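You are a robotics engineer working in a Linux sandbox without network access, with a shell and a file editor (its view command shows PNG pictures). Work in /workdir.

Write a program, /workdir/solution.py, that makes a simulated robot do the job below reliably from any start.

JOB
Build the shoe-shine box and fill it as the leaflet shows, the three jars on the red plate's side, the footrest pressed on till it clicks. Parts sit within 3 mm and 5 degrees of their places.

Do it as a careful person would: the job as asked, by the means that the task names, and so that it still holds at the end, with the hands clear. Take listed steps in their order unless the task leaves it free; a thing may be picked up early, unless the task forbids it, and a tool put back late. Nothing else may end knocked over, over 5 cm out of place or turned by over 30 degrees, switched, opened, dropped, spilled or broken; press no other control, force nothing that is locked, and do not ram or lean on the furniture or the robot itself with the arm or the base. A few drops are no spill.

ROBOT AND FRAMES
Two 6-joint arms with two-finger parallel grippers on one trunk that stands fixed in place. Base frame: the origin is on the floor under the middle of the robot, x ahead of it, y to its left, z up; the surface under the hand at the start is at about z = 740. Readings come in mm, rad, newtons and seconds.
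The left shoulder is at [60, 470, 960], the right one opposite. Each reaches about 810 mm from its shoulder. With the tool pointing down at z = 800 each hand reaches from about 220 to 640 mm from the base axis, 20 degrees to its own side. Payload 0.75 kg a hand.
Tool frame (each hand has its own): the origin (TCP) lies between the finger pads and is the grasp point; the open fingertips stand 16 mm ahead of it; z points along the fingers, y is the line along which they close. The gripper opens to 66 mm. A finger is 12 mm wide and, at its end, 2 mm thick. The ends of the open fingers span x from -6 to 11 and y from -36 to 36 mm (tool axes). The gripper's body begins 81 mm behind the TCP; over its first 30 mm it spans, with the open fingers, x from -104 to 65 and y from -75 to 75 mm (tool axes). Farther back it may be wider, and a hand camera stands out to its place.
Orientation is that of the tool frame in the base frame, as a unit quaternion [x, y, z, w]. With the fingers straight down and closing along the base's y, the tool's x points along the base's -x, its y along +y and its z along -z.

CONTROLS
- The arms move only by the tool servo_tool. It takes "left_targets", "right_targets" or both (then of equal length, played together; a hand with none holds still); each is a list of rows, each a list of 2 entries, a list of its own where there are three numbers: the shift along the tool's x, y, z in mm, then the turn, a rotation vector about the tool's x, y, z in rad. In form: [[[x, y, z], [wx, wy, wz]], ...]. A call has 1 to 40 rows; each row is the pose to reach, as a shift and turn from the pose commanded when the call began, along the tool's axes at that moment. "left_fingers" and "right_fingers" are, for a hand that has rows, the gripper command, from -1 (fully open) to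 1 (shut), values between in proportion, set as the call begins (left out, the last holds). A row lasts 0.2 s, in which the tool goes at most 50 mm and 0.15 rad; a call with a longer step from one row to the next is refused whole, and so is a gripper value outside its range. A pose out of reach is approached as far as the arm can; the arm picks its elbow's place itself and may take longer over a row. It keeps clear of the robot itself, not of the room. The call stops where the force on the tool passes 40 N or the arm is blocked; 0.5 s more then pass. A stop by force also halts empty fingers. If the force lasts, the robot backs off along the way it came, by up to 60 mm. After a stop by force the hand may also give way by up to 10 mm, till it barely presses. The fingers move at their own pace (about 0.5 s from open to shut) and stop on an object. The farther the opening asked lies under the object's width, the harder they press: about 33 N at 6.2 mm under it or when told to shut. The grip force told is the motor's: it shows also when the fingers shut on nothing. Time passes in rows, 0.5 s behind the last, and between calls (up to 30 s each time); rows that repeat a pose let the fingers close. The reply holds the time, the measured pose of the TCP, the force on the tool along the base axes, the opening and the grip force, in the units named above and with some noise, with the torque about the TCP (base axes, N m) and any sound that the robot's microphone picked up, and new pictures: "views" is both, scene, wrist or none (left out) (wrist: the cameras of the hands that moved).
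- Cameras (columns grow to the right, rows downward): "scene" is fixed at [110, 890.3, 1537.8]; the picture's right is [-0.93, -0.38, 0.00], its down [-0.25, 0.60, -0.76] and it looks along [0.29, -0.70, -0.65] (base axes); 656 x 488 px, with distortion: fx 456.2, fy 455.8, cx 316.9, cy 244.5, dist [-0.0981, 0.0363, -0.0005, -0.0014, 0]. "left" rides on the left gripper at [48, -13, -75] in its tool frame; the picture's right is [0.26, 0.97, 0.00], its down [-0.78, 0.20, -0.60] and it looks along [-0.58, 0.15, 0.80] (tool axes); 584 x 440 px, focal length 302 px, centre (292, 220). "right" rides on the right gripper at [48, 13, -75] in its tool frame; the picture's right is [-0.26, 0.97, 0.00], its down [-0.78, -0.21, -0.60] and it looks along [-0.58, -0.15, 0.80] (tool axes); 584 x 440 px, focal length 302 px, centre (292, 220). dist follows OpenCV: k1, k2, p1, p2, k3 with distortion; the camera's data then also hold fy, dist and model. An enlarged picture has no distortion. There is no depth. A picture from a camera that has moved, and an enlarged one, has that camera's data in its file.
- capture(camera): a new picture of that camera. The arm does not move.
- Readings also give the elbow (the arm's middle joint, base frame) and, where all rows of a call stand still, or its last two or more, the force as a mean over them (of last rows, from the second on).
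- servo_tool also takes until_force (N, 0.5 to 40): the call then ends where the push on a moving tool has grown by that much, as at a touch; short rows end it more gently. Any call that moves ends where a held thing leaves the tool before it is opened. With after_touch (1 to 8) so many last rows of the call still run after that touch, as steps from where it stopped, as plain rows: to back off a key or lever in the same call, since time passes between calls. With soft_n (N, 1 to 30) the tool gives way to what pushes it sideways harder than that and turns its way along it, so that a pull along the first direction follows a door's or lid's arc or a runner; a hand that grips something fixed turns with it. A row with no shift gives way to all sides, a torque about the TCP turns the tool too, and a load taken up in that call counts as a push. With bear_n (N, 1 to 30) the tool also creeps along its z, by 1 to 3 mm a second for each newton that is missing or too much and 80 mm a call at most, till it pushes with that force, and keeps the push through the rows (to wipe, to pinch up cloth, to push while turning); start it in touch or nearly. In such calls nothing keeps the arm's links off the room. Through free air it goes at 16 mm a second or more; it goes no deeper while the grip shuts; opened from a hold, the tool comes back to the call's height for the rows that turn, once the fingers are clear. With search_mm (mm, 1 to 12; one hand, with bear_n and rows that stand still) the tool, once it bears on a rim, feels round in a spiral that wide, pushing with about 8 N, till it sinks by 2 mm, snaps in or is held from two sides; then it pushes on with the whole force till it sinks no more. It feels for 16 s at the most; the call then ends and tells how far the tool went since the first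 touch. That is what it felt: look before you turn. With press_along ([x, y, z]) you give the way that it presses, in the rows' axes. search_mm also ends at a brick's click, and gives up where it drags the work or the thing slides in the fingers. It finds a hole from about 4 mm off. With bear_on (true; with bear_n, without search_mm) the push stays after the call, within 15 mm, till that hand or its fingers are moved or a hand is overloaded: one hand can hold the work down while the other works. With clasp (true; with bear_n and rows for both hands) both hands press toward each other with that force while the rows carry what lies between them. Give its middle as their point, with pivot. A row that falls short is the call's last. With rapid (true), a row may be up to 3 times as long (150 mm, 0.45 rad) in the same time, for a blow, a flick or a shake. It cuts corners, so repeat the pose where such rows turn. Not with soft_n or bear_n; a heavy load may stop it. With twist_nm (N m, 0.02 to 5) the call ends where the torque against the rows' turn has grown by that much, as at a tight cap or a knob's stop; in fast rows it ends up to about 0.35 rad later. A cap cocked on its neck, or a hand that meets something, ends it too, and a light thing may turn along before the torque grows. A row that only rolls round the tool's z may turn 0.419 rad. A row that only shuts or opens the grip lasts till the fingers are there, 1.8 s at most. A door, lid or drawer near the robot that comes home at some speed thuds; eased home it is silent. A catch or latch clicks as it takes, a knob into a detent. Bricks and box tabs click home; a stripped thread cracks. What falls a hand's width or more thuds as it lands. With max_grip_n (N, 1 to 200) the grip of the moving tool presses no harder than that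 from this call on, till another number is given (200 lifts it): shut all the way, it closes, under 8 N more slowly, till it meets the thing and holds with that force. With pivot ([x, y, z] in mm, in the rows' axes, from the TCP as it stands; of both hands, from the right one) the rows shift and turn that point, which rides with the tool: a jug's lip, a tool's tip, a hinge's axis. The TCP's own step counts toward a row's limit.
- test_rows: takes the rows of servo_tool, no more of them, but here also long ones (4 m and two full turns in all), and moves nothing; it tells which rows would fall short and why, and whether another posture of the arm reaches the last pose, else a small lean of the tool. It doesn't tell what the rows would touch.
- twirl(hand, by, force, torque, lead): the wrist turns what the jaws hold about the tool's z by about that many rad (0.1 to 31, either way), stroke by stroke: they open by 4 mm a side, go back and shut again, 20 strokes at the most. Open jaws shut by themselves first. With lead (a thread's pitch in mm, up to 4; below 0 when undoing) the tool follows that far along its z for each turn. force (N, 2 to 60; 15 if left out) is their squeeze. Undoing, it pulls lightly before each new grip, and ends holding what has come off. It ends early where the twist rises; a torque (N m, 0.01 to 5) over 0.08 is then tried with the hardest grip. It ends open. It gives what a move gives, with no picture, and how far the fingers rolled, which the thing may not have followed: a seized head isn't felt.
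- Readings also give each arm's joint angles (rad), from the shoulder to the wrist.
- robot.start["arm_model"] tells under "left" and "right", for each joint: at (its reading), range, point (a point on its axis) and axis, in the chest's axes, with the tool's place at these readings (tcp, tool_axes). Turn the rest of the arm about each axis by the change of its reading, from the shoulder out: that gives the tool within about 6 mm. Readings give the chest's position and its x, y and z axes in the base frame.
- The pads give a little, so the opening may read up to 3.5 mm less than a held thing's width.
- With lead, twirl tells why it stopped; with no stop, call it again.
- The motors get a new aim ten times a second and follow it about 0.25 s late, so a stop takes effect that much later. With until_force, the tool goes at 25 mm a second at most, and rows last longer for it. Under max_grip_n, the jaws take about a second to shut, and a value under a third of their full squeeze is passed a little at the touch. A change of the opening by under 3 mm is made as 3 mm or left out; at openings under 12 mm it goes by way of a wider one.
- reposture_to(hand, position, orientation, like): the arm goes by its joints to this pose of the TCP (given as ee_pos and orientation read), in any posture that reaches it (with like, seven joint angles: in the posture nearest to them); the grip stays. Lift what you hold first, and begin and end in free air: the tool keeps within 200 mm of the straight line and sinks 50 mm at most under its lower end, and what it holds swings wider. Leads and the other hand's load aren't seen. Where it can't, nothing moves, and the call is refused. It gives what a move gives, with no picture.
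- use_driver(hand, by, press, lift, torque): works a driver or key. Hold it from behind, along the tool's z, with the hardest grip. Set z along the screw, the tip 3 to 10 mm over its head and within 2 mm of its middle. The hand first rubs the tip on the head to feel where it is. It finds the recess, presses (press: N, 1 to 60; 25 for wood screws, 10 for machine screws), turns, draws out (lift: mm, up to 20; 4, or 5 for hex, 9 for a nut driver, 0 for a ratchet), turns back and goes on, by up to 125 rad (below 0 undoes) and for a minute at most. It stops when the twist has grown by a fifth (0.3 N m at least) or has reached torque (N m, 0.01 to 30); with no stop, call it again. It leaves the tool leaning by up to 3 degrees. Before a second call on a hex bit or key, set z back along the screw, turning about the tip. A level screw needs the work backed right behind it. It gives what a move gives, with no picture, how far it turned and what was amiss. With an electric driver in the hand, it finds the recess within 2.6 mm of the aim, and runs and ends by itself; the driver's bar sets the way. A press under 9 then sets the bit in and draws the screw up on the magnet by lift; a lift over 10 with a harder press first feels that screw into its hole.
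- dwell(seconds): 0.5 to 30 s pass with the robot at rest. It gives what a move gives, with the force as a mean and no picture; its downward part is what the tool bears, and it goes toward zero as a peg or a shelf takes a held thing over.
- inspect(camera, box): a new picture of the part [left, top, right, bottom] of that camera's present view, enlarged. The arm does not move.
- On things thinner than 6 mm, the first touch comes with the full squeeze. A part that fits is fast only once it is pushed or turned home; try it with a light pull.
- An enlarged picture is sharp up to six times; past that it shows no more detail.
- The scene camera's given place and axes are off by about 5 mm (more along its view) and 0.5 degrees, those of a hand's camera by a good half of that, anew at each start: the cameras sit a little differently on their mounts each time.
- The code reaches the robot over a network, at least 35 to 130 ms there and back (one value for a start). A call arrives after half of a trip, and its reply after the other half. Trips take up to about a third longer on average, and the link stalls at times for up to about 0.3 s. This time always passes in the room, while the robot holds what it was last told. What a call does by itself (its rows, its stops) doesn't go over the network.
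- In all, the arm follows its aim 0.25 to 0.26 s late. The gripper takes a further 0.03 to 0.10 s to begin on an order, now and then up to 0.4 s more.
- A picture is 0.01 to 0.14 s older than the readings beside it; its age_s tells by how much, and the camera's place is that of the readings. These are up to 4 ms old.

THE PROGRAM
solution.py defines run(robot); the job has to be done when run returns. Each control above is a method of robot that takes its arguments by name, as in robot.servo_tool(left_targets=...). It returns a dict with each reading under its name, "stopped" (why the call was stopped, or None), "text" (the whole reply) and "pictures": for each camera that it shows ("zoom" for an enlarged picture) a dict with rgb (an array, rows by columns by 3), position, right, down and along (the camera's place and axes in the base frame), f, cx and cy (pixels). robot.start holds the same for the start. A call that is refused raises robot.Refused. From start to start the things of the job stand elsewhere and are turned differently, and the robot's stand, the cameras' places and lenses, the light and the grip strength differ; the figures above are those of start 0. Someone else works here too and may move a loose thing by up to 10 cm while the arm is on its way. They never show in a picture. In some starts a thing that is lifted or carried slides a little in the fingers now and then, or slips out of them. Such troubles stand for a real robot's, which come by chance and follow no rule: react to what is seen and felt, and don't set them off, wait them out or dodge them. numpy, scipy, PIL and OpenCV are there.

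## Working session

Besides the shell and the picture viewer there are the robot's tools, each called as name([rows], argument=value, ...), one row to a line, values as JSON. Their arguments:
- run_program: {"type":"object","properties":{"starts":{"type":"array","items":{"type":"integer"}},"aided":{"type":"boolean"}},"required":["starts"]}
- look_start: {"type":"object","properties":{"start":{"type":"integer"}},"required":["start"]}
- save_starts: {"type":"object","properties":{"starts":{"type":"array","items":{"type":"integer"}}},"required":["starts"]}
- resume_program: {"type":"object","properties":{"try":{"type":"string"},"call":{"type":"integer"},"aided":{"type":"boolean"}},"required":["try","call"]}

Start 0 reads:
t: 0.0
left_ee_pos: [335.2, 114.1, 996.0]
left_orientation: [0.0, 1.0, 0.004, -0.004]
left_ft_force: [-0.2, -0.2, 0.1]
left_wrist_torque: [-0.02, -0.01, 0.01]
left_finger_gap: 66.0
left_grasp_force: 0.2
left_joint angles: [0.913, 0.332, 0.0, 1.335, 0.002, 1.489, 0.911]
left_elbow: [154.0, 348.1, 1224.0]
right_ee_pos: [354.7, -222.4, 1055.5]
right_orientation: [-0.001, 1.0, -0.003, -0.004]
right_ft_force: [0.0, 0.2, -0.5]
right_wrist_torque: [-0.01, 0.02, 0.0]
right_finger_gap: 66.0
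right_grasp_force: 0.2
right_joint angles: [0.698, 0.091, 0.0, 1.473, 0.0, 1.588, 0.696]
right_elbow: [127.1, -414.1, 1253.1]
chest position: [-0.1, -0.1, 960.0]
chest axes: [[1.0, 0.0004, 0.0], [-0.0004, 1.0, 0.0], [0.0, 0.0, 1.0]]
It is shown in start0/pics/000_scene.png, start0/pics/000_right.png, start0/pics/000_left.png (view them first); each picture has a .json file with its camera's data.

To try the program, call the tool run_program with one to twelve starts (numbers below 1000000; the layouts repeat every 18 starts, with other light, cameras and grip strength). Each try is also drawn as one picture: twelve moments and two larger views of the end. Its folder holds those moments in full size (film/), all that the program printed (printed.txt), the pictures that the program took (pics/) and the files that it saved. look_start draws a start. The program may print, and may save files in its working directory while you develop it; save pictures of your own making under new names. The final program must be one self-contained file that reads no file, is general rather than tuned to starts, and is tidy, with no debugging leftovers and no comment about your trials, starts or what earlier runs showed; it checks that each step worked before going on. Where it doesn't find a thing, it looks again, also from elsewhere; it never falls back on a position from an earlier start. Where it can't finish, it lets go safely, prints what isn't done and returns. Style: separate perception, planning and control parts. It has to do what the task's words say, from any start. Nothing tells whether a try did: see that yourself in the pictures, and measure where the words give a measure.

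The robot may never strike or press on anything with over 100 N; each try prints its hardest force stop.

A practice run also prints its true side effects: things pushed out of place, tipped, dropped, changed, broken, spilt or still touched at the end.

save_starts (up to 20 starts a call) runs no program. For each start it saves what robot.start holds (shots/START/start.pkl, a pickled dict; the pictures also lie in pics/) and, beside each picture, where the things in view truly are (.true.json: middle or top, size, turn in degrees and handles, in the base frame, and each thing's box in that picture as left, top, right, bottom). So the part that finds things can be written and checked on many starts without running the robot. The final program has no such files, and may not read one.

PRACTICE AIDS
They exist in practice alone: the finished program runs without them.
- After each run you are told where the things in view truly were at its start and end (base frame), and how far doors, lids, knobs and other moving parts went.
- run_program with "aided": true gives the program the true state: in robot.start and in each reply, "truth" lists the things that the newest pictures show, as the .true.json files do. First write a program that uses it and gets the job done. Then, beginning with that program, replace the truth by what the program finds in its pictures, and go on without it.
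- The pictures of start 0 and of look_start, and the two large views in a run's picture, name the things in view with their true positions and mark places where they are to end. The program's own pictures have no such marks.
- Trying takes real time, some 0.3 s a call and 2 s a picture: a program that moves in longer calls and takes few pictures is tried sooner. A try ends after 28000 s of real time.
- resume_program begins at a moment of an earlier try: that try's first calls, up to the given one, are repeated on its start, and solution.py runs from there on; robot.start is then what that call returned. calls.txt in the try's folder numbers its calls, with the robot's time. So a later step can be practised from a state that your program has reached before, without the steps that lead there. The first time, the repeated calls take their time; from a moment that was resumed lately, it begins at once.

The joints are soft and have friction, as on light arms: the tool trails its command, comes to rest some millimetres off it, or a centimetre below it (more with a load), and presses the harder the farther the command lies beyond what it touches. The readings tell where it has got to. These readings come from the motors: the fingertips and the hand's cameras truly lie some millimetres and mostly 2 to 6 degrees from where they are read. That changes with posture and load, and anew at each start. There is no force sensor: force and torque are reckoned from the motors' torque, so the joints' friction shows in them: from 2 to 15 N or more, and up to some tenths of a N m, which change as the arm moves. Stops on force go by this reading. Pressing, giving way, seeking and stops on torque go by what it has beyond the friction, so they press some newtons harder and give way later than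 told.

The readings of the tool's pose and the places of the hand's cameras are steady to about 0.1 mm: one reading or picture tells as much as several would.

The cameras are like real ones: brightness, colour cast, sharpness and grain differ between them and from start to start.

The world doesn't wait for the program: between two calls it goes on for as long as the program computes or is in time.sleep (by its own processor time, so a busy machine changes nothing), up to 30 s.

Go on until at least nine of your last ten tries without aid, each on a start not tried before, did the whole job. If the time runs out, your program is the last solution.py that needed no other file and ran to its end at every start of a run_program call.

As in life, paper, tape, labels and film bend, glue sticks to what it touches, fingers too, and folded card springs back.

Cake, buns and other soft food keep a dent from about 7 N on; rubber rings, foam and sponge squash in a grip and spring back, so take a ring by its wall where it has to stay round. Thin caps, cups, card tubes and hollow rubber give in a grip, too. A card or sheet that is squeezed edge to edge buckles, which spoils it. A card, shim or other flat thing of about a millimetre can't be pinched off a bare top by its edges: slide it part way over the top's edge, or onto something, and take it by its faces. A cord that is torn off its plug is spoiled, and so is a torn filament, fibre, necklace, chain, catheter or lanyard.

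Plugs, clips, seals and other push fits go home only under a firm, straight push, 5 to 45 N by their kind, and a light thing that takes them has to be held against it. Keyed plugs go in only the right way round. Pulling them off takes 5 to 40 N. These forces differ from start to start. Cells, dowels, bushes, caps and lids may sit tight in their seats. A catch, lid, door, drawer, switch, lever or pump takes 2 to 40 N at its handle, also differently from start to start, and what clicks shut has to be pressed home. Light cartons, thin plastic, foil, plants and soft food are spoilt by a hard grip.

```bash
cd /workdir; ls -laR . | head -50; cat start0/pics/*.json; nproc; free -g; python3 -c "import numpy, scipy, cv2, PIL; print(numpy.__version__, scipy.__version__, cv2.__version__, PIL.__version__)"; python3 --version
```

```text
.:
total 16
drwxr-xr-x  4 agent agent 4096 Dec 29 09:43 .
drwxr-xr-x 22 root  root  4096 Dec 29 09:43 ..
drwxr-xr-x  2 agent agent 4096 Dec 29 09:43 pics
drwxr-xr-x  3 agent agent 4096 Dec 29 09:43 start0

./pics:
total 8
drwxr-xr-x 2 agent agent 4096 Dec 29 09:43 .
drwxr-xr-x 4 agent agent 4096 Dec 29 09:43 ..

./start0:
total 12
drwxr-xr-x 3 agent agent 4096 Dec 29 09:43 .
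drwxr-xr-x 4 agent agent 4096 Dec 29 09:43 ..
drwxr-xr-x 2 agent agent 4096 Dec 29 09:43 pics

./start0/pics:
total 1056
drwxr-xr-x 2 agent agent   4096 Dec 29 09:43 .
drwxr-xr-x 3 agent agent   4096 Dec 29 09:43 ..
-rw-r--r-- 1 agent agent    194 Jan  1  1970 000_left.json
-rw-r--r-- 1 agent agent 318475 Jan  1  1970 000_left.png
-rw-r--r-- 1 agent agent    197 Jan  1  1970 000_right.json
-rw-r--r-- 1 agent agent 286784 Jan  1  1970 000_right.png
-rw-r--r-- 1 agent agent    277 Jan  1  1970 000_scene.json
-rw-r--r-- 1 agent agent 449667 Jan  1  1970 000_scene.png
{"position": [287.4, 100.7, 1071.0], "right": [-0.2569, 0.9664, 0.0118], "down": [0.7804, 0.2003, 0.5923], "along": [0.57, 0.1613, -0.8057], "f": 302.1, "cx": 292.0, "cy": 220.0, "age_s": 0.026}{"position": [305.7, -210.2, 1129.2], "right": [0.2536, 0.9673, -0.0083], "down": [0.781, -0.1997, 0.5917], "along": [0.5708, -0.1566, -0.8061], "f": 302.1, "cx": 292.0, "cy": 220.0, "age_s": 0.03}{"position": [110.0, 890.3, 1537.8], "right": [-0.9259, -0.3777, 0.0], "down": [-0.2462, 0.6035, -0.7584], "along": [0.2864, -0.7022, -0.6518], "f": 456.2, "cx": 316.9, "cy": 244.5, "fy": 455.8, "dist": [-0.0981, 0.0363, -0.0005, -0.0014, 0], "model": "radial", "age_s": 0.097}2
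               total        used        free      shared  buff/cache   available
Mem:               3           0           3           0           0           3
Swap:              0           0           0
2.3.5 1.16.1 4.12.0 12.3.0
Python 3.13.15
```

View /workdir/start0/pics/000_scene.png

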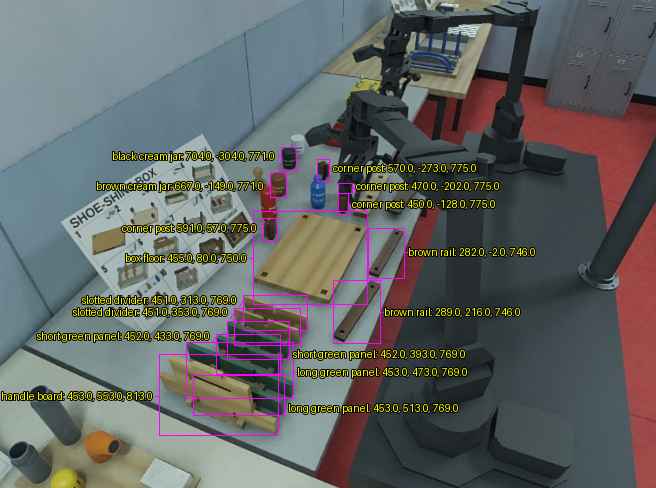

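View /workdir/start0/pics/000_right.png

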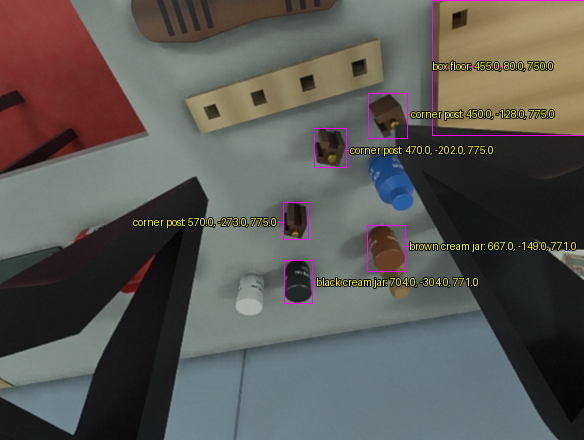

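View /workdir/start0/pics/000_left.png

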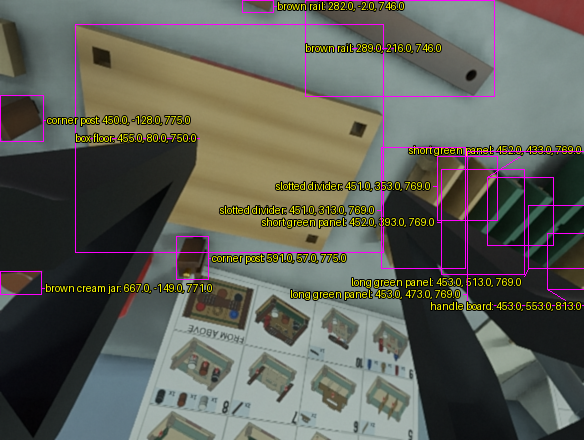

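save_starts(starts=[0,1,2,3,4,5,6,7,8,9,10,11,12,13,14,15,16,17])

```text
shots/0: start.pkl, pics/000_scene.true.json, pics/000_right.true.json, pics/000_left.true.json
shots/1: start.pkl, pics/000_scene.true.json, pics/000_right.true.json, pics/000_left.true.json
shots/2: start.pkl, pics/000_scene.true.json, pics/000_right.true.json, pics/000_left.true.json
shots/3: start.pkl, pics/000_scene.true.json, pics/000_right.true.json, pics/000_left.true.json
shots/4: start.pkl, pics/000_scene.true.json, pics/000_right.true.json, pics/000_left.true.json
shots/5: start.pkl, pics/000_scene.true.json, pics/000_right.true.json, pics/000_left.true.json
shots/6: start.pkl, pics/000_scene.true.json, pics/000_right.true.json, pics/000_left.true.json
shots/7: start.pkl, pics/000_scene.true.json, pics/000_right.true.json, pics/000_left.true.json
shots/8: start.pkl, pics/000_scene.true.json, pics/000_right.true.json, pics/000_left.true.json
shots/9: start.pkl, pics/000_scene.true.json, pics/000_right.true.json, pics/000_left.true.json
shots/10: start.pkl, pics/000_scene.true.json, pics/000_right.true.json, pics/000_left.true.json
shots/11: start.pkl, pics/000_scene.true.json, pics/000_right.true.json, pics/000_left.true.json
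shots/12: start.pkl, pics/000_scene.true.json, pics/000_right.true.json, pics/000_left.true.json
shots/13: start.pkl, pics/000_scene.true.json, pics/000_right.true.json, pics/000_left.true.json
shots/14: start.pkl, pics/000_scene.true.json, pics/000_right.true.json, pics/000_left.true.json
shots/15: start.pkl, pics/000_scene.true.json, pics/000_right.true.json, pics/000_left.true.json
shots/16: start.pkl, pics/000_scene.true.json, pics/000_right.true.json, pics/000_left.true.json
shots/17: start.pkl, pics/000_scene.true.json, pics/000_right.true.json, pics/000_left.true.json
```

look_start(start=1)

```text
t: 0.0
left_ee_pos: [346.5, 73.8, 1017.1]
left_orientation: [0.001, 1.0, 0.007, -0.004]
left_ft_force: [0.3, 0.3, -0.2]
left_wrist_torque: [-0.01, 0.02, 0.0]
left_finger_gap: 66.0
left_grasp_force: 0.0
left_joint angles: [0.946, 0.487, 0.0, 1.019, 0.0, 1.653, 0.942]
left_elbow: [172.9, 313.9, 1197.1]
right_ee_pos: [310.7, -170.0, 1066.4]
right_orientation: [0.0, 1.0, -0.003, -0.004]
right_ft_force: [-0.3, 0.4, 0.0]
right_wrist_torque: [-0.02, -0.02, 0.02]
right_finger_gap: 66.0
right_grasp_force: 0.1
right_joint angles: [0.874, 0.113, 0.0, 1.408, 0.002, 1.63, 0.873]
right_elbow: [120.2, -399.0, 1251.0]
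chest position: [0.0, 0.0, 960.1]
chest axes: [[1.0, 0.0, 0.0], [0.0, 1.0, 0.0], [0.0, 0.0, 1.0]]
pictures: runs/002_start1/pics/000_scene.png, runs/002_start1/pics/000_right.png, runs/002_start1/pics/000_left.png
```

```bash
cd /workdir; ls -la shots/0 shots/0/pics; cat shots/0/pics/000_scene.true.json; echo; python3 -c "
import pickle
d=pickle.load(open('shots/0/start.pkl','rb'))
for k,v in d.items():
    if k=='pictures':
        for c,p in v.items(): print(c,{a:(b if a!='rgb' else b.shape) for a,b in p.items()})
    else: print(k,':',v)
"
```

```text
shots/0:
total 2464
drwxr-xr-x  3 agent agent    4096 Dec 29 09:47 .
drwxr-xr-x 20 agent agent    4096 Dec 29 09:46 ..
drwxr-xr-x  2 agent agent    4096 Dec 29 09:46 pics
-rw-r--r--  1 agent agent 2506941 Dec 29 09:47 start.pkl

shots/0/pics:
total 1060
drwxr-xr-x 2 agent agent   4096 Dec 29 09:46 .
drwxr-xr-x 3 agent agent   4096 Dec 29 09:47 ..
-rw-r--r-- 1 agent agent    194 Jan  1  1970 000_left.json
-rw-r--r-- 1 agent agent 307976 Jan  1  1970 000_left.png
-rw-r--r-- 1 agent agent   2680 Jan  1  1970 000_left.true.json
-rw-r--r-- 1 agent agent    197 Jan  1  1970 000_right.json
-rw-r--r-- 1 agent agent 291734 Jan  1  1970 000_right.png
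-rw-r--r-- 1 agent agent   2489 Jan  1  1970 000_right.true.json
-rw-r--r-- 1 agent agent    277 Jan  1  1970 000_scene.json
-rw-r--r-- 1 agent agent 443298 Jan  1  1970 000_scene.png
-rw-r--r-- 1 agent agent   2782 Jan  1  1970 000_scene.true.json
{"time_s": 0.0, "things": [{"name": "box floor", "centre": [455.0, 80.0, 750.0], "size": [290.0, 197.0, 20.0], "yaw": -90.0, "tilt": 0, "foot_top_z": [740.0, 760.0], "box": [253, 211, 367, 304]}, {"name": "long green panel", "centre": [453.0, 513.0, 769.0], "size": [233.0, 10.0, 46.0], "yaw": -1.0, "tilt": 0, "foot_top_z": [746.0, 792.0], "box": [193, 375, 284, 415]}, {"name": "short green panel", "centre": [452.0, 433.0, 769.0], "size": [139.0, 10.0, 46.0], "yaw": -1.0, "tilt": 0, "foot_top_z": [746.0, 792.0], "box": [216, 334, 280, 374]}, {"name": "slotted divider", "centre": [451.0, 353.0, 769.0], "size": [153.0, 6.0, 46.0], "yaw": -1.0, "tilt": 0, "foot_top_z": [746.0, 792.0], "box": [234, 308, 300, 345]}, {"name": "brown rail", "centre": [289.0, 216.0, 746.0], "size": [28.0, 190.0, 12.0], "yaw": 172.0, "tilt": 0, "foot_top_z": [740.0, 752.0], "box": [333, 280, 380, 343]}, {"name": "long green panel", "centre": [453.0, 473.0, 769.0], "size": [233.0, 10.0, 46.0], "yaw": -1.0, "tilt": 0, "foot_top_z": [746.0, 792.0], "box": [186, 342, 293, 398]}, {"name": "short green panel", "centre": [452.0, 393.0, 769.0], "size": [139.0, 10.0, 46.0], "yaw": -1.0, "tilt": 0, "foot_top_z": [746.0, 792.0], "box": [227, 321, 289, 359]}, {"name": "slotted divider", "centre": [451.0, 313.0, 769.0], "size": [153.0, 6.0, 46.0], "yaw": -1.0, "tilt": 0, "foot_top_z": [746.0, 792.0], "box": [243, 295, 307, 330]}, {"name": "brown rail", "centre": [282.0, -2.0, 746.0], "size": [28.0, 190.0, 12.0], "yaw": -5.0, "tilt": 0, "foot_top_z": [740.0, 752.0],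 "box": [368, 228, 404, 278]}, {"name": "handle board", "centre": [453.0, 553.0, 813.0], "size": [247.0, 10.0, 135.0], "yaw": -1.0, "tilt": 0, "foot_top_z": [746.0, 881.0], "box": [159, 354, 278, 435]}, {"name": "corner post", "centre": [591.0, 57.0, 775.0], "size": [28.0, 28.0, 70.0], "yaw": 10.0, "tilt": 0, "foot_top_z": [740.0, 810.0], "box": [263, 218, 277, 240]}, {"name": "corner post", "centre": [570.0, -273.0, 775.0], "size": [28.0, 28.0, 70.0], "yaw": 147.0, "tilt": 0, "foot_top_z": [740.0, 810.0], "box": [317, 159, 329, 181]}, {"name": "corner post", "centre": [470.0, -202.0, 775.0], "size": [28.0, 28.0, 70.0], "yaw": 153.0, "tilt": 0, "foot_top_z": [740.0, 810.0], "box": [338, 183, 352, 193]}, {"name": "corner post", "centre": [450.0, -128.0, 775.0], "size": [28.0, 28.0, 70.0], "yaw": -76.0, "tilt": 0, "foot_top_z": [740.0, 810.0], "box": [338, 193, 348, 214]}, {"name": "black cream jar", "centre": [704.0, -304.0, 771.0], "size": [47.0, 47.0, 62.0], "yaw": 19.0, "tilt": 0, "foot_top_z": [740.0, 802.0], "box": [281, 147, 296, 170]}, {"name": "brown cream jar", "centre": [667.0, -149.0, 771.0], "size": [47.0, 47.0, 62.0], "yaw": 7.0, "tilt": 0, "foot_top_z": [740.0, 802.0], "box": [270, 172, 286, 197]}]}
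stopped : None
text : t: 0.0
left_ee_pos: [335.2, 114.1, 996.0]
left_orientation: [0.0, 1.0, 0.004, -0.004]
left_ft_force: [-0.2, -0.2, 0.1]
left_wrist_torque: [-0.02, -0.01, 0.01]
left_finger_gap: 66.0
left_grasp_force: 0.2
left_joint angles: [0.913, 0.332, 0.0, 1.335, 0.002, 1.489, 0.911]
left_elbow: [154.0, 348.1, 1224.0]
right_ee_pos: [354.7, -222.4, 1055.5]
right_orientation: [-0.001, 1.0, -0.003, -0.004]
right_ft_force: [0.0, 0.2, -0.5]
right_wrist_torque: [-0.01, 0.02, 0.0]
right_finger_gap: 66.0
right_grasp_force: 0.2
right_joint angles: [0.698, 0.091, 0.0, 1.473, 0.0, 1.588, 0.696]
right_elbow: [127.1, -414.1, 1253.1]
chest position: [-0.1, -0.1, 960.0]
chest axes: [[1.0, 0.0004, 0.0], [-0.0004, 1.0, 0.0], [0.0, 0.0, 1.0]]
t : 0.0
left_ee_pos : [335.2, 114.1, 996.0]
left_orientation : [0.0, 1.0, 0.004, -0.004]
left_ft_force : [-0.2, -0.2, 0.1]
left_wrist_torque : [-0.02, -0.01, 0.01]
left_finger_gap : 66.0
left_grasp_force : 0.2
left_joint angles : [0.913, 0.332, 0.0, 1.335, 0.002, 1.489, 0.911]
left_elbow : [154.0, 348.1, 1224.0]
right_ee_pos : [354.7, -222.4, 1055.5]
right_orientation : [-0.001, 1.0, -0.003, -0.004]
right_ft_force : [0.0, 0.2, -0.5]
right_wrist_torque : [-0.01, 0.02, 0.0]
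right_finger_gap : 66.0
right_grasp_force : 0.2
right_joint angles : [0.698, 0.091, 0.0, 1.473, 0.0, 1.588, 0.696]
right_elbow : [127.1, -414.1, 1253.1]
chest position : [-0.1, -0.1, 960.0]
chest axes : [[1.0, 0.0004, 0.0], [-0.0004, 1.0, 0.0], [0.0, 0.0, 1.0]]
scene {'position': array([ 110. ,  890.3, 1537.8]), 'right': array([-0.9259, -0.3777,  0.    ]), 'down': array([-0.2462,  0.6035, -0.7584]), 'along': array([ 0.2864, -0.7022, -0.6518]), 'f': 456.2, 'cx': 316.9, 'cy': 244.5, 'fy': 455.8, 'dist': array([-0.0981,  0.0363, -0.0005, -0.0014,  0.    ]), 'model': 'radial', 'age_s': 0.097, 'rgb': (488, 656, 3)}
right {'position': array([ 305.7, -210.2, 1129.2]), 'right': array([ 0.2536,  0.9673, -0.0083]), 'down': array([ 0.781 , -0.1997,  0.5917]), 'along': array([ 0.5708, -0.1566, -0.8061]), 'f': 302.1, 'cx': 292.0, 'cy': 220.0, 'age_s': 0.03, 'rgb': (440, 584, 3)}
left {'position': array([ 287.4,  100.7, 1071. ]), 'right': array([-0.2569,  0.9664,  0.0118]), 'down': array([0.7804, 0.2003, 0.5923]), 'along': array([ 0.57  ,  0.1613, -0.8057]), 'f': 302.1, 'cx': 292.0, 'cy': 220.0, 'age_s': 0.026, 'rgb': (440, 584, 3)}
arm_model : {'left': {'at': [0.91298, 0.33109, 0.0, 1.33483, 0.00105, 1.48842, 0.91141], 'range': [[-3.05433, 3.05433], [-1.81514, 1.22173], [0.0, 0.0], [0.03491, 3.10669], [-3.05433, 3.05433], [-1.8326, 2.19911], [-3.05433, 3.05433]], 'point': [[60.0, 470.0, -48.0], [60.0, 470.0, 0.0], [60.0, 470.0, 0.0], [154.0, 348.3, 264.4], [275.8, 190.7, 245.4], [336.6, 112.0, 235.9], [335.7, 112.9, 131.2]], 'axis': [[0.0, 0.0, -1.0], [0.7913, 0.6114, 0.0], [0.0, 0.0, 0.0], [0.7913, 0.6114, 0.0], [-0.6087, 0.7877, 0.0949], [0.7912, 0.6115, -0.0011], [0.0086, -0.0094, 0.9999]], 'slides': [False, False, False, False, False, False, False], 'tcp': [335.0, 113.8, 36.2], 'tool_axes':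 [[-1.0, 0.0007, 0.0078], [0.0007, 1.0, 0.0094], [-0.0078, 0.0094, -0.9999]]}, 'right': {'at': [0.69883, 0.09146, 0.0, 1.47341, -0.00035, 1.58755, 0.69708], 'range': [[-3.05433, 3.05433], [-1.81514, 1.22173], [0.0, 0.0], [0.03491, 3.10669], [-3.05433, 3.05433], [-1.8326, 2.19911], [-3.05433, 3.05433]], 'point': [[60.0, -470.0, -48.1], [60.0, -470.0, 0.0], [60.0, -470.0, 0.0], [126.4, -414.2, 293.3], [279.5, -285.6, 294.5], [356.1, -221.2, 295.1], [355.2, -222.0, 190.3]], 'axis': [[0.0, 0.0, 1.0], [-0.6433, 0.7656, 0.0], [0.0, 0.0, 0.0], [-0.6433, 0.7656, 0.0], [0.7656, 0.6433, 0.0059], [-0.6433, 0.7656, -0.0004], [-0.008, -0.0073, -0.9999]], 'slides': [False, False, False, False, False, False, False], 'tcp': [354.5, -222.7, 95.3], 'tool_axes': [[-1.0, -0.0009, 0.0073], [-0.0009, 1.0, -0.0073], [-0.0073, -0.0073, -0.9999]]}}
```

View /workdir/runs/002_start1/pics/000_scene.png

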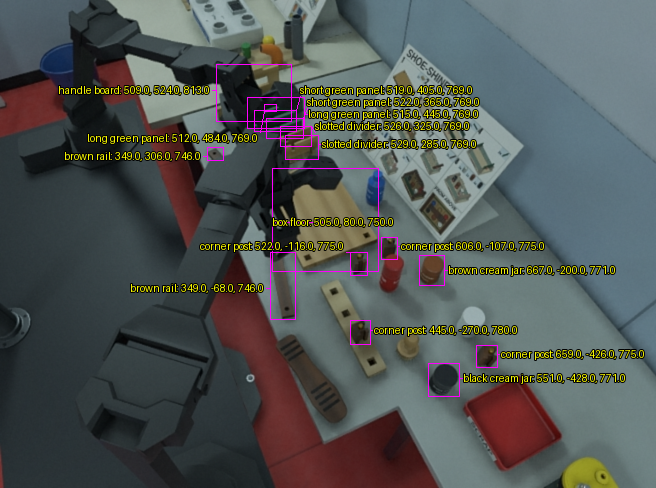

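```bash
cd /workdir; cat > /tmp/tr.py <<'E'
import json,glob,pickle
for s in range(18):
    seen={}
    for c in ['scene','left','right']:
        for t in json.load(open(f'shots/{s}/pics/000_{c}.true.json'))['things']:
            seen[(t['name'],tuple(t['centre']))]=t
    d=pickle.load(open(f'shots/{s}/start.pkl','rb'))
    print('==',s,'cam',d['pictures']['scene']['position'],d['left_ee_pos'],d['right_ee_pos'],d['chest position'])
    for k in sorted(seen):
        t=seen[k]
        print('  ',t['name'],t['centre'],t['size'],t['yaw'],t['tilt'],[x for x in t if x not in('name','centre','size','yaw','tilt','box','foot_top_z')])
E
python3 /tmp/tr.py | head -150
```

```text
== 0 cam [ 110.   890.3 1537.8] [335.2, 114.1, 996.0] [354.7, -222.4, 1055.5] [-0.1, -0.1, 960.0]
   black cream jar [704.0, -304.0, 771.0] [47.0, 47.0, 62.0] 19.0 0 []
   box floor [455.0, 80.0, 750.0] [290.0, 197.0, 20.0] -90.0 0 []
   brown cream jar [667.0, -149.0, 771.0] [47.0, 47.0, 62.0] 7.0 0 []
   brown rail [282.0, -2.0, 746.0] [28.0, 190.0, 12.0] -5.0 0 []
   brown rail [289.0, 216.0, 746.0] [28.0, 190.0, 12.0] 172.0 0 []
   corner post [450.0, -128.0, 775.0] [28.0, 28.0, 70.0] -76.0 0 []
   corner post [470.0, -202.0, 775.0] [28.0, 28.0, 70.0] 153.0 0 []
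   corner post [570.0, -273.0, 775.0] [28.0, 28.0, 70.0] 147.0 0 []
   corner post [591.0, 57.0, 775.0] [28.0, 28.0, 70.0] 10.0 0 []
   handle board [453.0, 553.0, 813.0] [247.0, 10.0, 135.0] -1.0 0 []
   long green panel [453.0, 473.0, 769.0] [233.0, 10.0, 46.0] -1.0 0 []
   long green panel [453.0, 513.0, 769.0] [233.0, 10.0, 46.0] -1.0 0 []
   short green panel [452.0, 393.0, 769.0] [139.0, 10.0, 46.0] -1.0 0 []
   short green panel [452.0, 433.0, 769.0] [139.0, 10.0, 46.0] -1.0 0 []
   slotted divider [451.0, 313.0, 769.0] [153.0, 6.0, 46.0] -1.0 0 []
   slotted divider [451.0, 353.0, 769.0] [153.0, 6.0, 46.0] -1.0 0 []
== 1 cam [ 197.9 -588.3 1682.7] [346.5, 73.8, 1017.1] [310.7, -170.0, 1066.4] [0.0, 0.0, 960.1]
   black cream jar [551.0, -428.0, 771.0] [47.0, 47.0, 62.0] -22.0 0 []
   box floor [505.0, 80.0, 750.0] [290.0, 197.0, 20.0] -90.0 0 []
   brown cream jar [667.0, -200.0, 771.0] [47.0, 47.0, 62.0] 93.0 0 []
   brown rail [349.0, -68.0, 746.0] [28.0, 190.0, 12.0] -12.0 0 []
   brown rail [349.0, 306.0, 746.0] [28.0, 190.0, 12.0] -167.0 0 []
   corner post [445.0, -270.0, 780.0] [28.0, 28.0, 70.0] -90.0 0 []
   corner post [522.0, -116.0, 775.0] [28.0, 28.0, 70.0] -98.0 0 []
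   corner post [606.0, -107.0, 775.0] [28.0, 28.0, 70.0] -23.0 0 []
   corner post [659.0, -426.0, 775.0] [28.0, 28.0, 70.0] -122.0 0 []
   handle board [509.0, 524.0, 813.0] [247.0, 10.0, 135.0] 5.0 0 []
   long green panel [512.0, 484.0, 769.0] [233.0, 10.0, 46.0] 5.0 0 []
   long green panel [515.0, 445.0, 769.0] [233.0, 10.0, 46.0] 5.0 0 []
   short green panel [519.0, 405.0, 769.0] [139.0, 10.0, 46.0] 5.0 0 []
   short green panel [522.0, 365.0, 769.0] [139.0, 10.0, 46.0] 5.0 0 []
   slotted divider [526.0, 325.0, 769.0] [153.0, 6.0, 46.0] 5.0 0 []
   slotted divider [529.0, 285.0, 769.0] [153.0, 6.0, 46.0] 5.0 0 []
== 2 cam [-270.2 -850.3 2252. ] [376.4, 181.6, 1000.8] [333.8, -119.1, 1042.6] [0.1, 0.1, 959.9]
   black cream jar [590.0, -337.0, 771.0] [47.0, 47.0, 62.0] -139.0 0 []
   box floor [480.0, 93.0, 750.0] [290.0, 197.0, 20.0] -93.0 0 []
   brown cream jar [467.0, -105.0, 771.0] [47.0, 47.0, 62.0] 152.0 0 []
   brown rail [313.0, 60.0, 746.0] [28.0, 190.0, 12.0] 15.0 0 []
   brown rail [335.0, 298.0, 746.0] [28.0, 190.0, 12.0] 2.0 0 []
   corner post [460.0, -194.0, 775.0] [28.0, 28.0, 70.0] 106.0 0 []
   corner post [497.0, -364.0, 775.0] [28.0, 28.0, 70.0] -169.0 0 []
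   corner post [644.0, -103.0, 775.0] [28.0, 28.0, 70.0] 132.0 0 []
   corner post [645.0, -204.0, 775.0] [28.0, 28.0, 70.0] 106.0 0 []
   handle board [535.0, 527.0, 813.0] [247.0, 10.0, 135.0] -15.0 0 []
   long green panel [515.0, 450.0, 769.0] [233.0, 10.0, 46.0] -15.0 0 []
   long green panel [525.0, 488.0, 769.0] [233.0, 10.0, 46.0] -15.0 0 []
   short green panel [495.0, 372.0, 769.0] [139.0, 10.0, 46.0] -15.0 0 []
   short green panel [505.0, 411.0, 769.0] [139.0, 10.0, 46.0] -15.0 0 []
   slotted divider [474.0, 295.0, 769.0] [153.0, 6.0, 46.0] -15.0 0 []
   slotted divider [485.0, 334.0, 769.0] [153.0, 6.0, 46.0] -15.0 0 []
== 3 cam [-491.  -961.2 2068.2] [349.4, 59.1, 1010.8] [370.7, -326.7, 1066.3] [0.1, -0.0, 960.2]
   black cream jar [482.0, -393.0, 771.0] [47.0, 47.0, 62.0] 9.0 0 []
   box floor [459.0, 93.0, 750.0] [290.0, 197.0, 20.0] -93.0 0 []
   brown rail [279.0, -32.0, 746.0] [28.0, 190.0, 12.0] -3.0 0 []
   brown rail [291.0, 248.0, 746.0] [28.0, 190.0, 12.0] 7.0 0 []
   corner post [396.0, -400.0, 775.0] [28.0, 28.0, 70.0] -3.0 0 []
   corner post [528.0, -214.0, 775.0] [28.0, 28.0, 70.0] 62.0 0 []
   corner post [664.0, -217.0, 775.0] [28.0, 28.0, 70.0] -39.0 0 []
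   corner post [732.0, -292.0, 775.0] [28.0, 28.0, 70.0] -57.0 0 []
   handle board [537.0, 522.0, 813.0] [247.0, 10.0, 135.0] -5.0 0 []
   long green panel [530.0, 443.0, 769.0] [233.0, 10.0, 46.0] -5.0 0 []
   long green panel [534.0, 482.0, 769.0] [233.0, 10.0, 46.0] -5.0 0 []
   short green panel [523.0, 363.0, 769.0] [139.0, 10.0, 46.0] -5.0 0 []
   short green panel [526.0, 403.0, 769.0] [139.0, 10.0, 46.0] -5.0 0 []
   slotted divider [516.0, 283.0, 769.0] [153.0, 6.0, 46.0] -5.0 0 []
   slotted divider [519.0, 323.0, 769.0] [153.0, 6.0, 46.0] -5.0 0 []
   white cream jar [663.0, -415.0, 771.0] [47.0, 47.0, 62.0] 174.0 0 []
== 4 cam [ 107.1  766.  1974.6] [286.6, 45.4, 1052.4] [325.5, -322.7, 987.9] [-0.1, -0.0, 960.0]
   black cream jar [512.0, -399.0, 771.0] [47.0, 47.0, 62.0] -89.0 0 []
   box floor [494.0, -16.0, 750.0] [290.0, 197.0, 20.0] -80.0 0 []
   brown cream jar [516.0, -261.0, 771.0] [47.0, 47.0, 62.0] 107.0 0 []
   brown rail [316.0, 98.0, 746.0] [28.0, 190.0, 12.0] 16.0 0 []
   brown rail [323.0, -128.0, 746.0] [28.0, 190.0, 12.0] 6.0 0 []
   corner post [409.0, -490.0, 775.0] [28.0, 28.0, 70.0] 145.0 0 []
   corner post [455.0, -261.0, 775.0] [28.0, 28.0, 70.0] -2.0 0 []
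   corner post [487.0, -337.0, 775.0] [28.0, 28.0, 70.0] 109.0 0 []
   corner post [635.0, -515.0, 775.0] [28.0, 28.0, 70.0] -22.0 0 []
   handle board [541.0, 433.0, 813.0] [247.0, 10.0, 135.0] -11.0 0 []
   long green panel [526.0, 355.0, 769.0] [233.0, 10.0, 46.0] -11.0 0 []
   long green panel [533.0, 394.0, 769.0] [233.0, 10.0, 46.0] -11.0 0 []
   short green panel [511.0, 276.0, 769.0] [139.0, 10.0, 46.0] -11.0 0 []
   short green panel [519.0, 315.0, 769.0] [139.0, 10.0, 46.0] -11.0 0 []
   slotted divider [497.0, 197.0, 769.0] [153.0, 6.0, 46.0] -11.0 0 []
   slotted divider [504.0, 237.0, 769.0] [153.0, 6.0, 46.0] -11.0 0 []
== 5 cam [ -64.5  516.8 1693.3] [411.3, 234.7, 977.5] [332.6, -121.7, 1041.1] [0.0, 0.1, 960.0]
   black cream jar [770.0, -304.0, 771.0] [47.0, 47.0, 62.0] -119.0 0 []
   box floor [476.0, 136.0, 750.0] [290.0, 197.0, 20.0] -88.0 0 []
   brown cream jar [639.0, -145.0, 771.0] [47.0, 47.0, 62.0] 168.0 0 []
   brown rail [308.0, 358.0, 746.0] [28.0, 190.0, 12.0] -19.0 0 []
   brown rail [321.0, 97.0, 746.0] [28.0, 190.0, 12.0] 9.0 0 []
   corner post [451.0, -234.0, 775.0] [28.0, 28.0, 70.0] -87.0 0 []
   corner post [455.0, -66.0, 775.0] [28.0, 28.0, 70.0] -47.0 0 []
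   corner post [571.0, -307.0, 775.0] [28.0, 28.0, 70.0] 168.0 0 []
   corner post [590.0, -379.0, 775.0] [28.0, 28.0, 70.0] -58.0 0 []
   handle board [486.0, 570.0, 813.0] [247.0, 10.0, 135.0] 0.0 0 []
   long green panel [487.0, 490.0, 769.0] [233.0, 10.0, 46.0] 0.0 0 []
   long green panel [487.0, 530.0, 769.0] [233.0, 10.0, 46.0] 0.0 0 []
   short green panel [487.0, 410.0, 769.0] [139.0, 10.0, 46.0] 0.0 0 []
   short green panel [487.0, 450.0, 769.0] [139.0, 10.0, 46.0] 0.0 0 []
   slotted divider [487.0, 330.0, 769.0] [153.0, 6.0, 46.0] 0.0 0 []
   slotted divider [487.0, 370.0, 769.0] [153.0, 6.0, 46.0] 0.0 0 []
== 6 cam [-245.7 1219.5 2015.6] [350.9, 48.0, 999.2] [301.6, -186.3, 1082.4] [-0.1, -0.2, 960.1]
   black cream jar [571.0, -179.0, 771.0] [47.0, 47.0, 62.0] 80.0 0 []
   box floor [435.0, 77.0, 750.0] [290.0, 197.0, 20.0] -92.0 0 []
   brown cream jar [479.0, -177.0, 771.0] [47.0, 47.0, 62.0] 42.0 0 []
   brown rail [277.0, -38.0, 746.0] [28.0, 190.0, 12.0] -2.0 0 []
   brown rail [281.0, 218.0, 746.0] [28.0, 190.0, 12.0] 0.0 0 []
   corner post [444.0, -417.0, 775.0] [28.0, 28.0, 70.0] -58.0 0 []
   corner post [498.0, -420.0, 775.0] [28.0, 28.0, 70.0] 52.0 0 []
   corner post [600.0, -315.0, 775.0] [28.0, 28.0, 70.0] 68.0 0 []
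   corner post [661.0, -184.0, 775.0] [28.0, 28.0, 70.0] -59.0 0 []
   handle board [473.0, 504.0, 813.0] [247.0, 10.0, 135.0] 0.0 0 []
   long green panel [473.0, 424.0, 769.0] [233.0, 10.0, 46.0] 0.0 0 []
   long green panel [473.0, 464.0, 769.0] [233.0, 10.0, 46.0] 0.0 0 []
   short green panel [473.0, 344.0, 769.0] [139.0, 10.0, 46.0] 0.0 0 []
   short green panel [473.0, 384.0, 769.0] [139.0, 10.0, 46.0] 0.0 0 []
   slotted divider [473.0, 264.0, 769.0] [153.0, 6.0, 46.0] 0.0 0 []
   slotted divider [473.0, 304.0, 769.0] [153.0, 6.0, 46.0] 0.0 0 []
== 7 cam [ 129.4  914.5 1815.6] [350.2, 52.2, 994.1] [419.1, -356.8, 1007.7] [0.1, -0.1, 960.0]
   black cream jar [475.0, -397.0, 771.0] [47.0, 47.0, 62.0] -131.0 0 []
   box floor [438.0, -13.0, 750.0] [290.0, 197.0, 20.0] -92.0 0 []
   brown cream jar [478.0, -294.0, 771.0] [47.0, 47.0, 62.0] 36.0 0 []
   brown rail [289.0, 130.0, 746.0] [28.0, 190.0, 12.0] 1.0 0 []
   brown rail [298.0, -92.0, 746.0] [28.0, 190.0, 12.0] 1.0 0 []
   corner post [505.0, -209.0, 775.0] [28.0, 28.0, 70.0] 68.0 0 []
   corner post [547.0, -366.0, 775.0] [28.0, 28.0, 70.0] 136.0 0 []
   corner post [581.0, -137.0, 775.0] [28.0, 28.0, 70.0] -3.0 0 []
   corner post [736.0, -369.0, 775.0] [28.0, 28.0, 70.0] -42.0 0 []
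   handle board [399.0, 424.0, 813.0] [247.0, 10.0, 135.0] 4.0 0 []
   long green panel [402.0, 384.0, 769.0] [233.0, 10.0, 46.0] 4.0 0 []
   long green panel [405.0, 345.0, 769.0] [233.0, 10.0, 46.0] 4.0 0 []
   short green panel [408.0, 305.0, 769.0] [139.0, 10.0, 46.0] 4.0 0 []
   short green panel [411.0, 265.0, 769.0] [139.0, 10.0, 46.0] 4.0 0 []
   slotted divider [413.0, 225.0, 769.0] [153.0, 6.0, 46.0] 4.0 0 []
   slotted divider [416.0, 185.0, 769.0] [153.0, 6.0, 46.0] 4.0 0 []
== 8 cam [-143.2 -836.8 1877. ] [352.9, 28.4, 953.7] [398.0, -408.7, 1051.1] [-0.2, -0.1, 960.0]
   black cream jar [391.0, -500.0, 771.0] [47.0, 47.0, 62.0] 102.0 0 []
   box floor [437.0, -53.0, 750.0] [290.0, 197.0, 20.0] -92.0 0 []
   brown cream jar [692.0, -349.0, 771.0] [47.0, 47.0, 62.0] -56.0 0 []
   brown rail [284.0, 151.0, 746.0] [28.0, 190.0, 12.0] 5.0 0 []
   brown rail [289.0, -109.0, 746.0] [28.0, 190.0, 12.0] 2.0 0 []
   corner post [396.0, -363.0, 780.0] [28.0, 28.0, 70.0] -87.0 0 []
   corner post [461.0, -407.0, 775.0] [28.0, 28.0, 70.0] 110.0 0 []
   corner post [495.0, -257.0, 775.0] [28.0, 28.0, 70.0] 96.0 0 []
   handle board [414.0, 379.0, 813.0] [247.0, 10.0, 135.0] 11.0 0 []
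   long green panel [422.0, 339.0, 769.0] [233.0, 10.0, 46.0] 11.0 0 []
   long green panel [429.0, 300.0, 769.0] [233.0, 10.0, 46.0] 11.0 0 []
   short green panel [437.0, 261.0, 769.0] [139.0, 10.0, 46.0] 11.0 0 []
   short green panel [445.0, 222.0, 769.0] [139.0, 10.0, 46.0] 11.0 0 []
```

```bash
cd /workdir; mkdir -p dev/v; python3 -c "
from PIL import Image
for k in range(3):
    W=Image.new('RGB',(656*3,488*2))
    for i in range(6):
        W.paste(Image.open(f'shots/{k*6+i}/pics/000_scene.png'),(656*(i%3),488*(i//3)))
    W.save(f'dev/v/scenes{k}.png')
"
```

```text
(no output)
```

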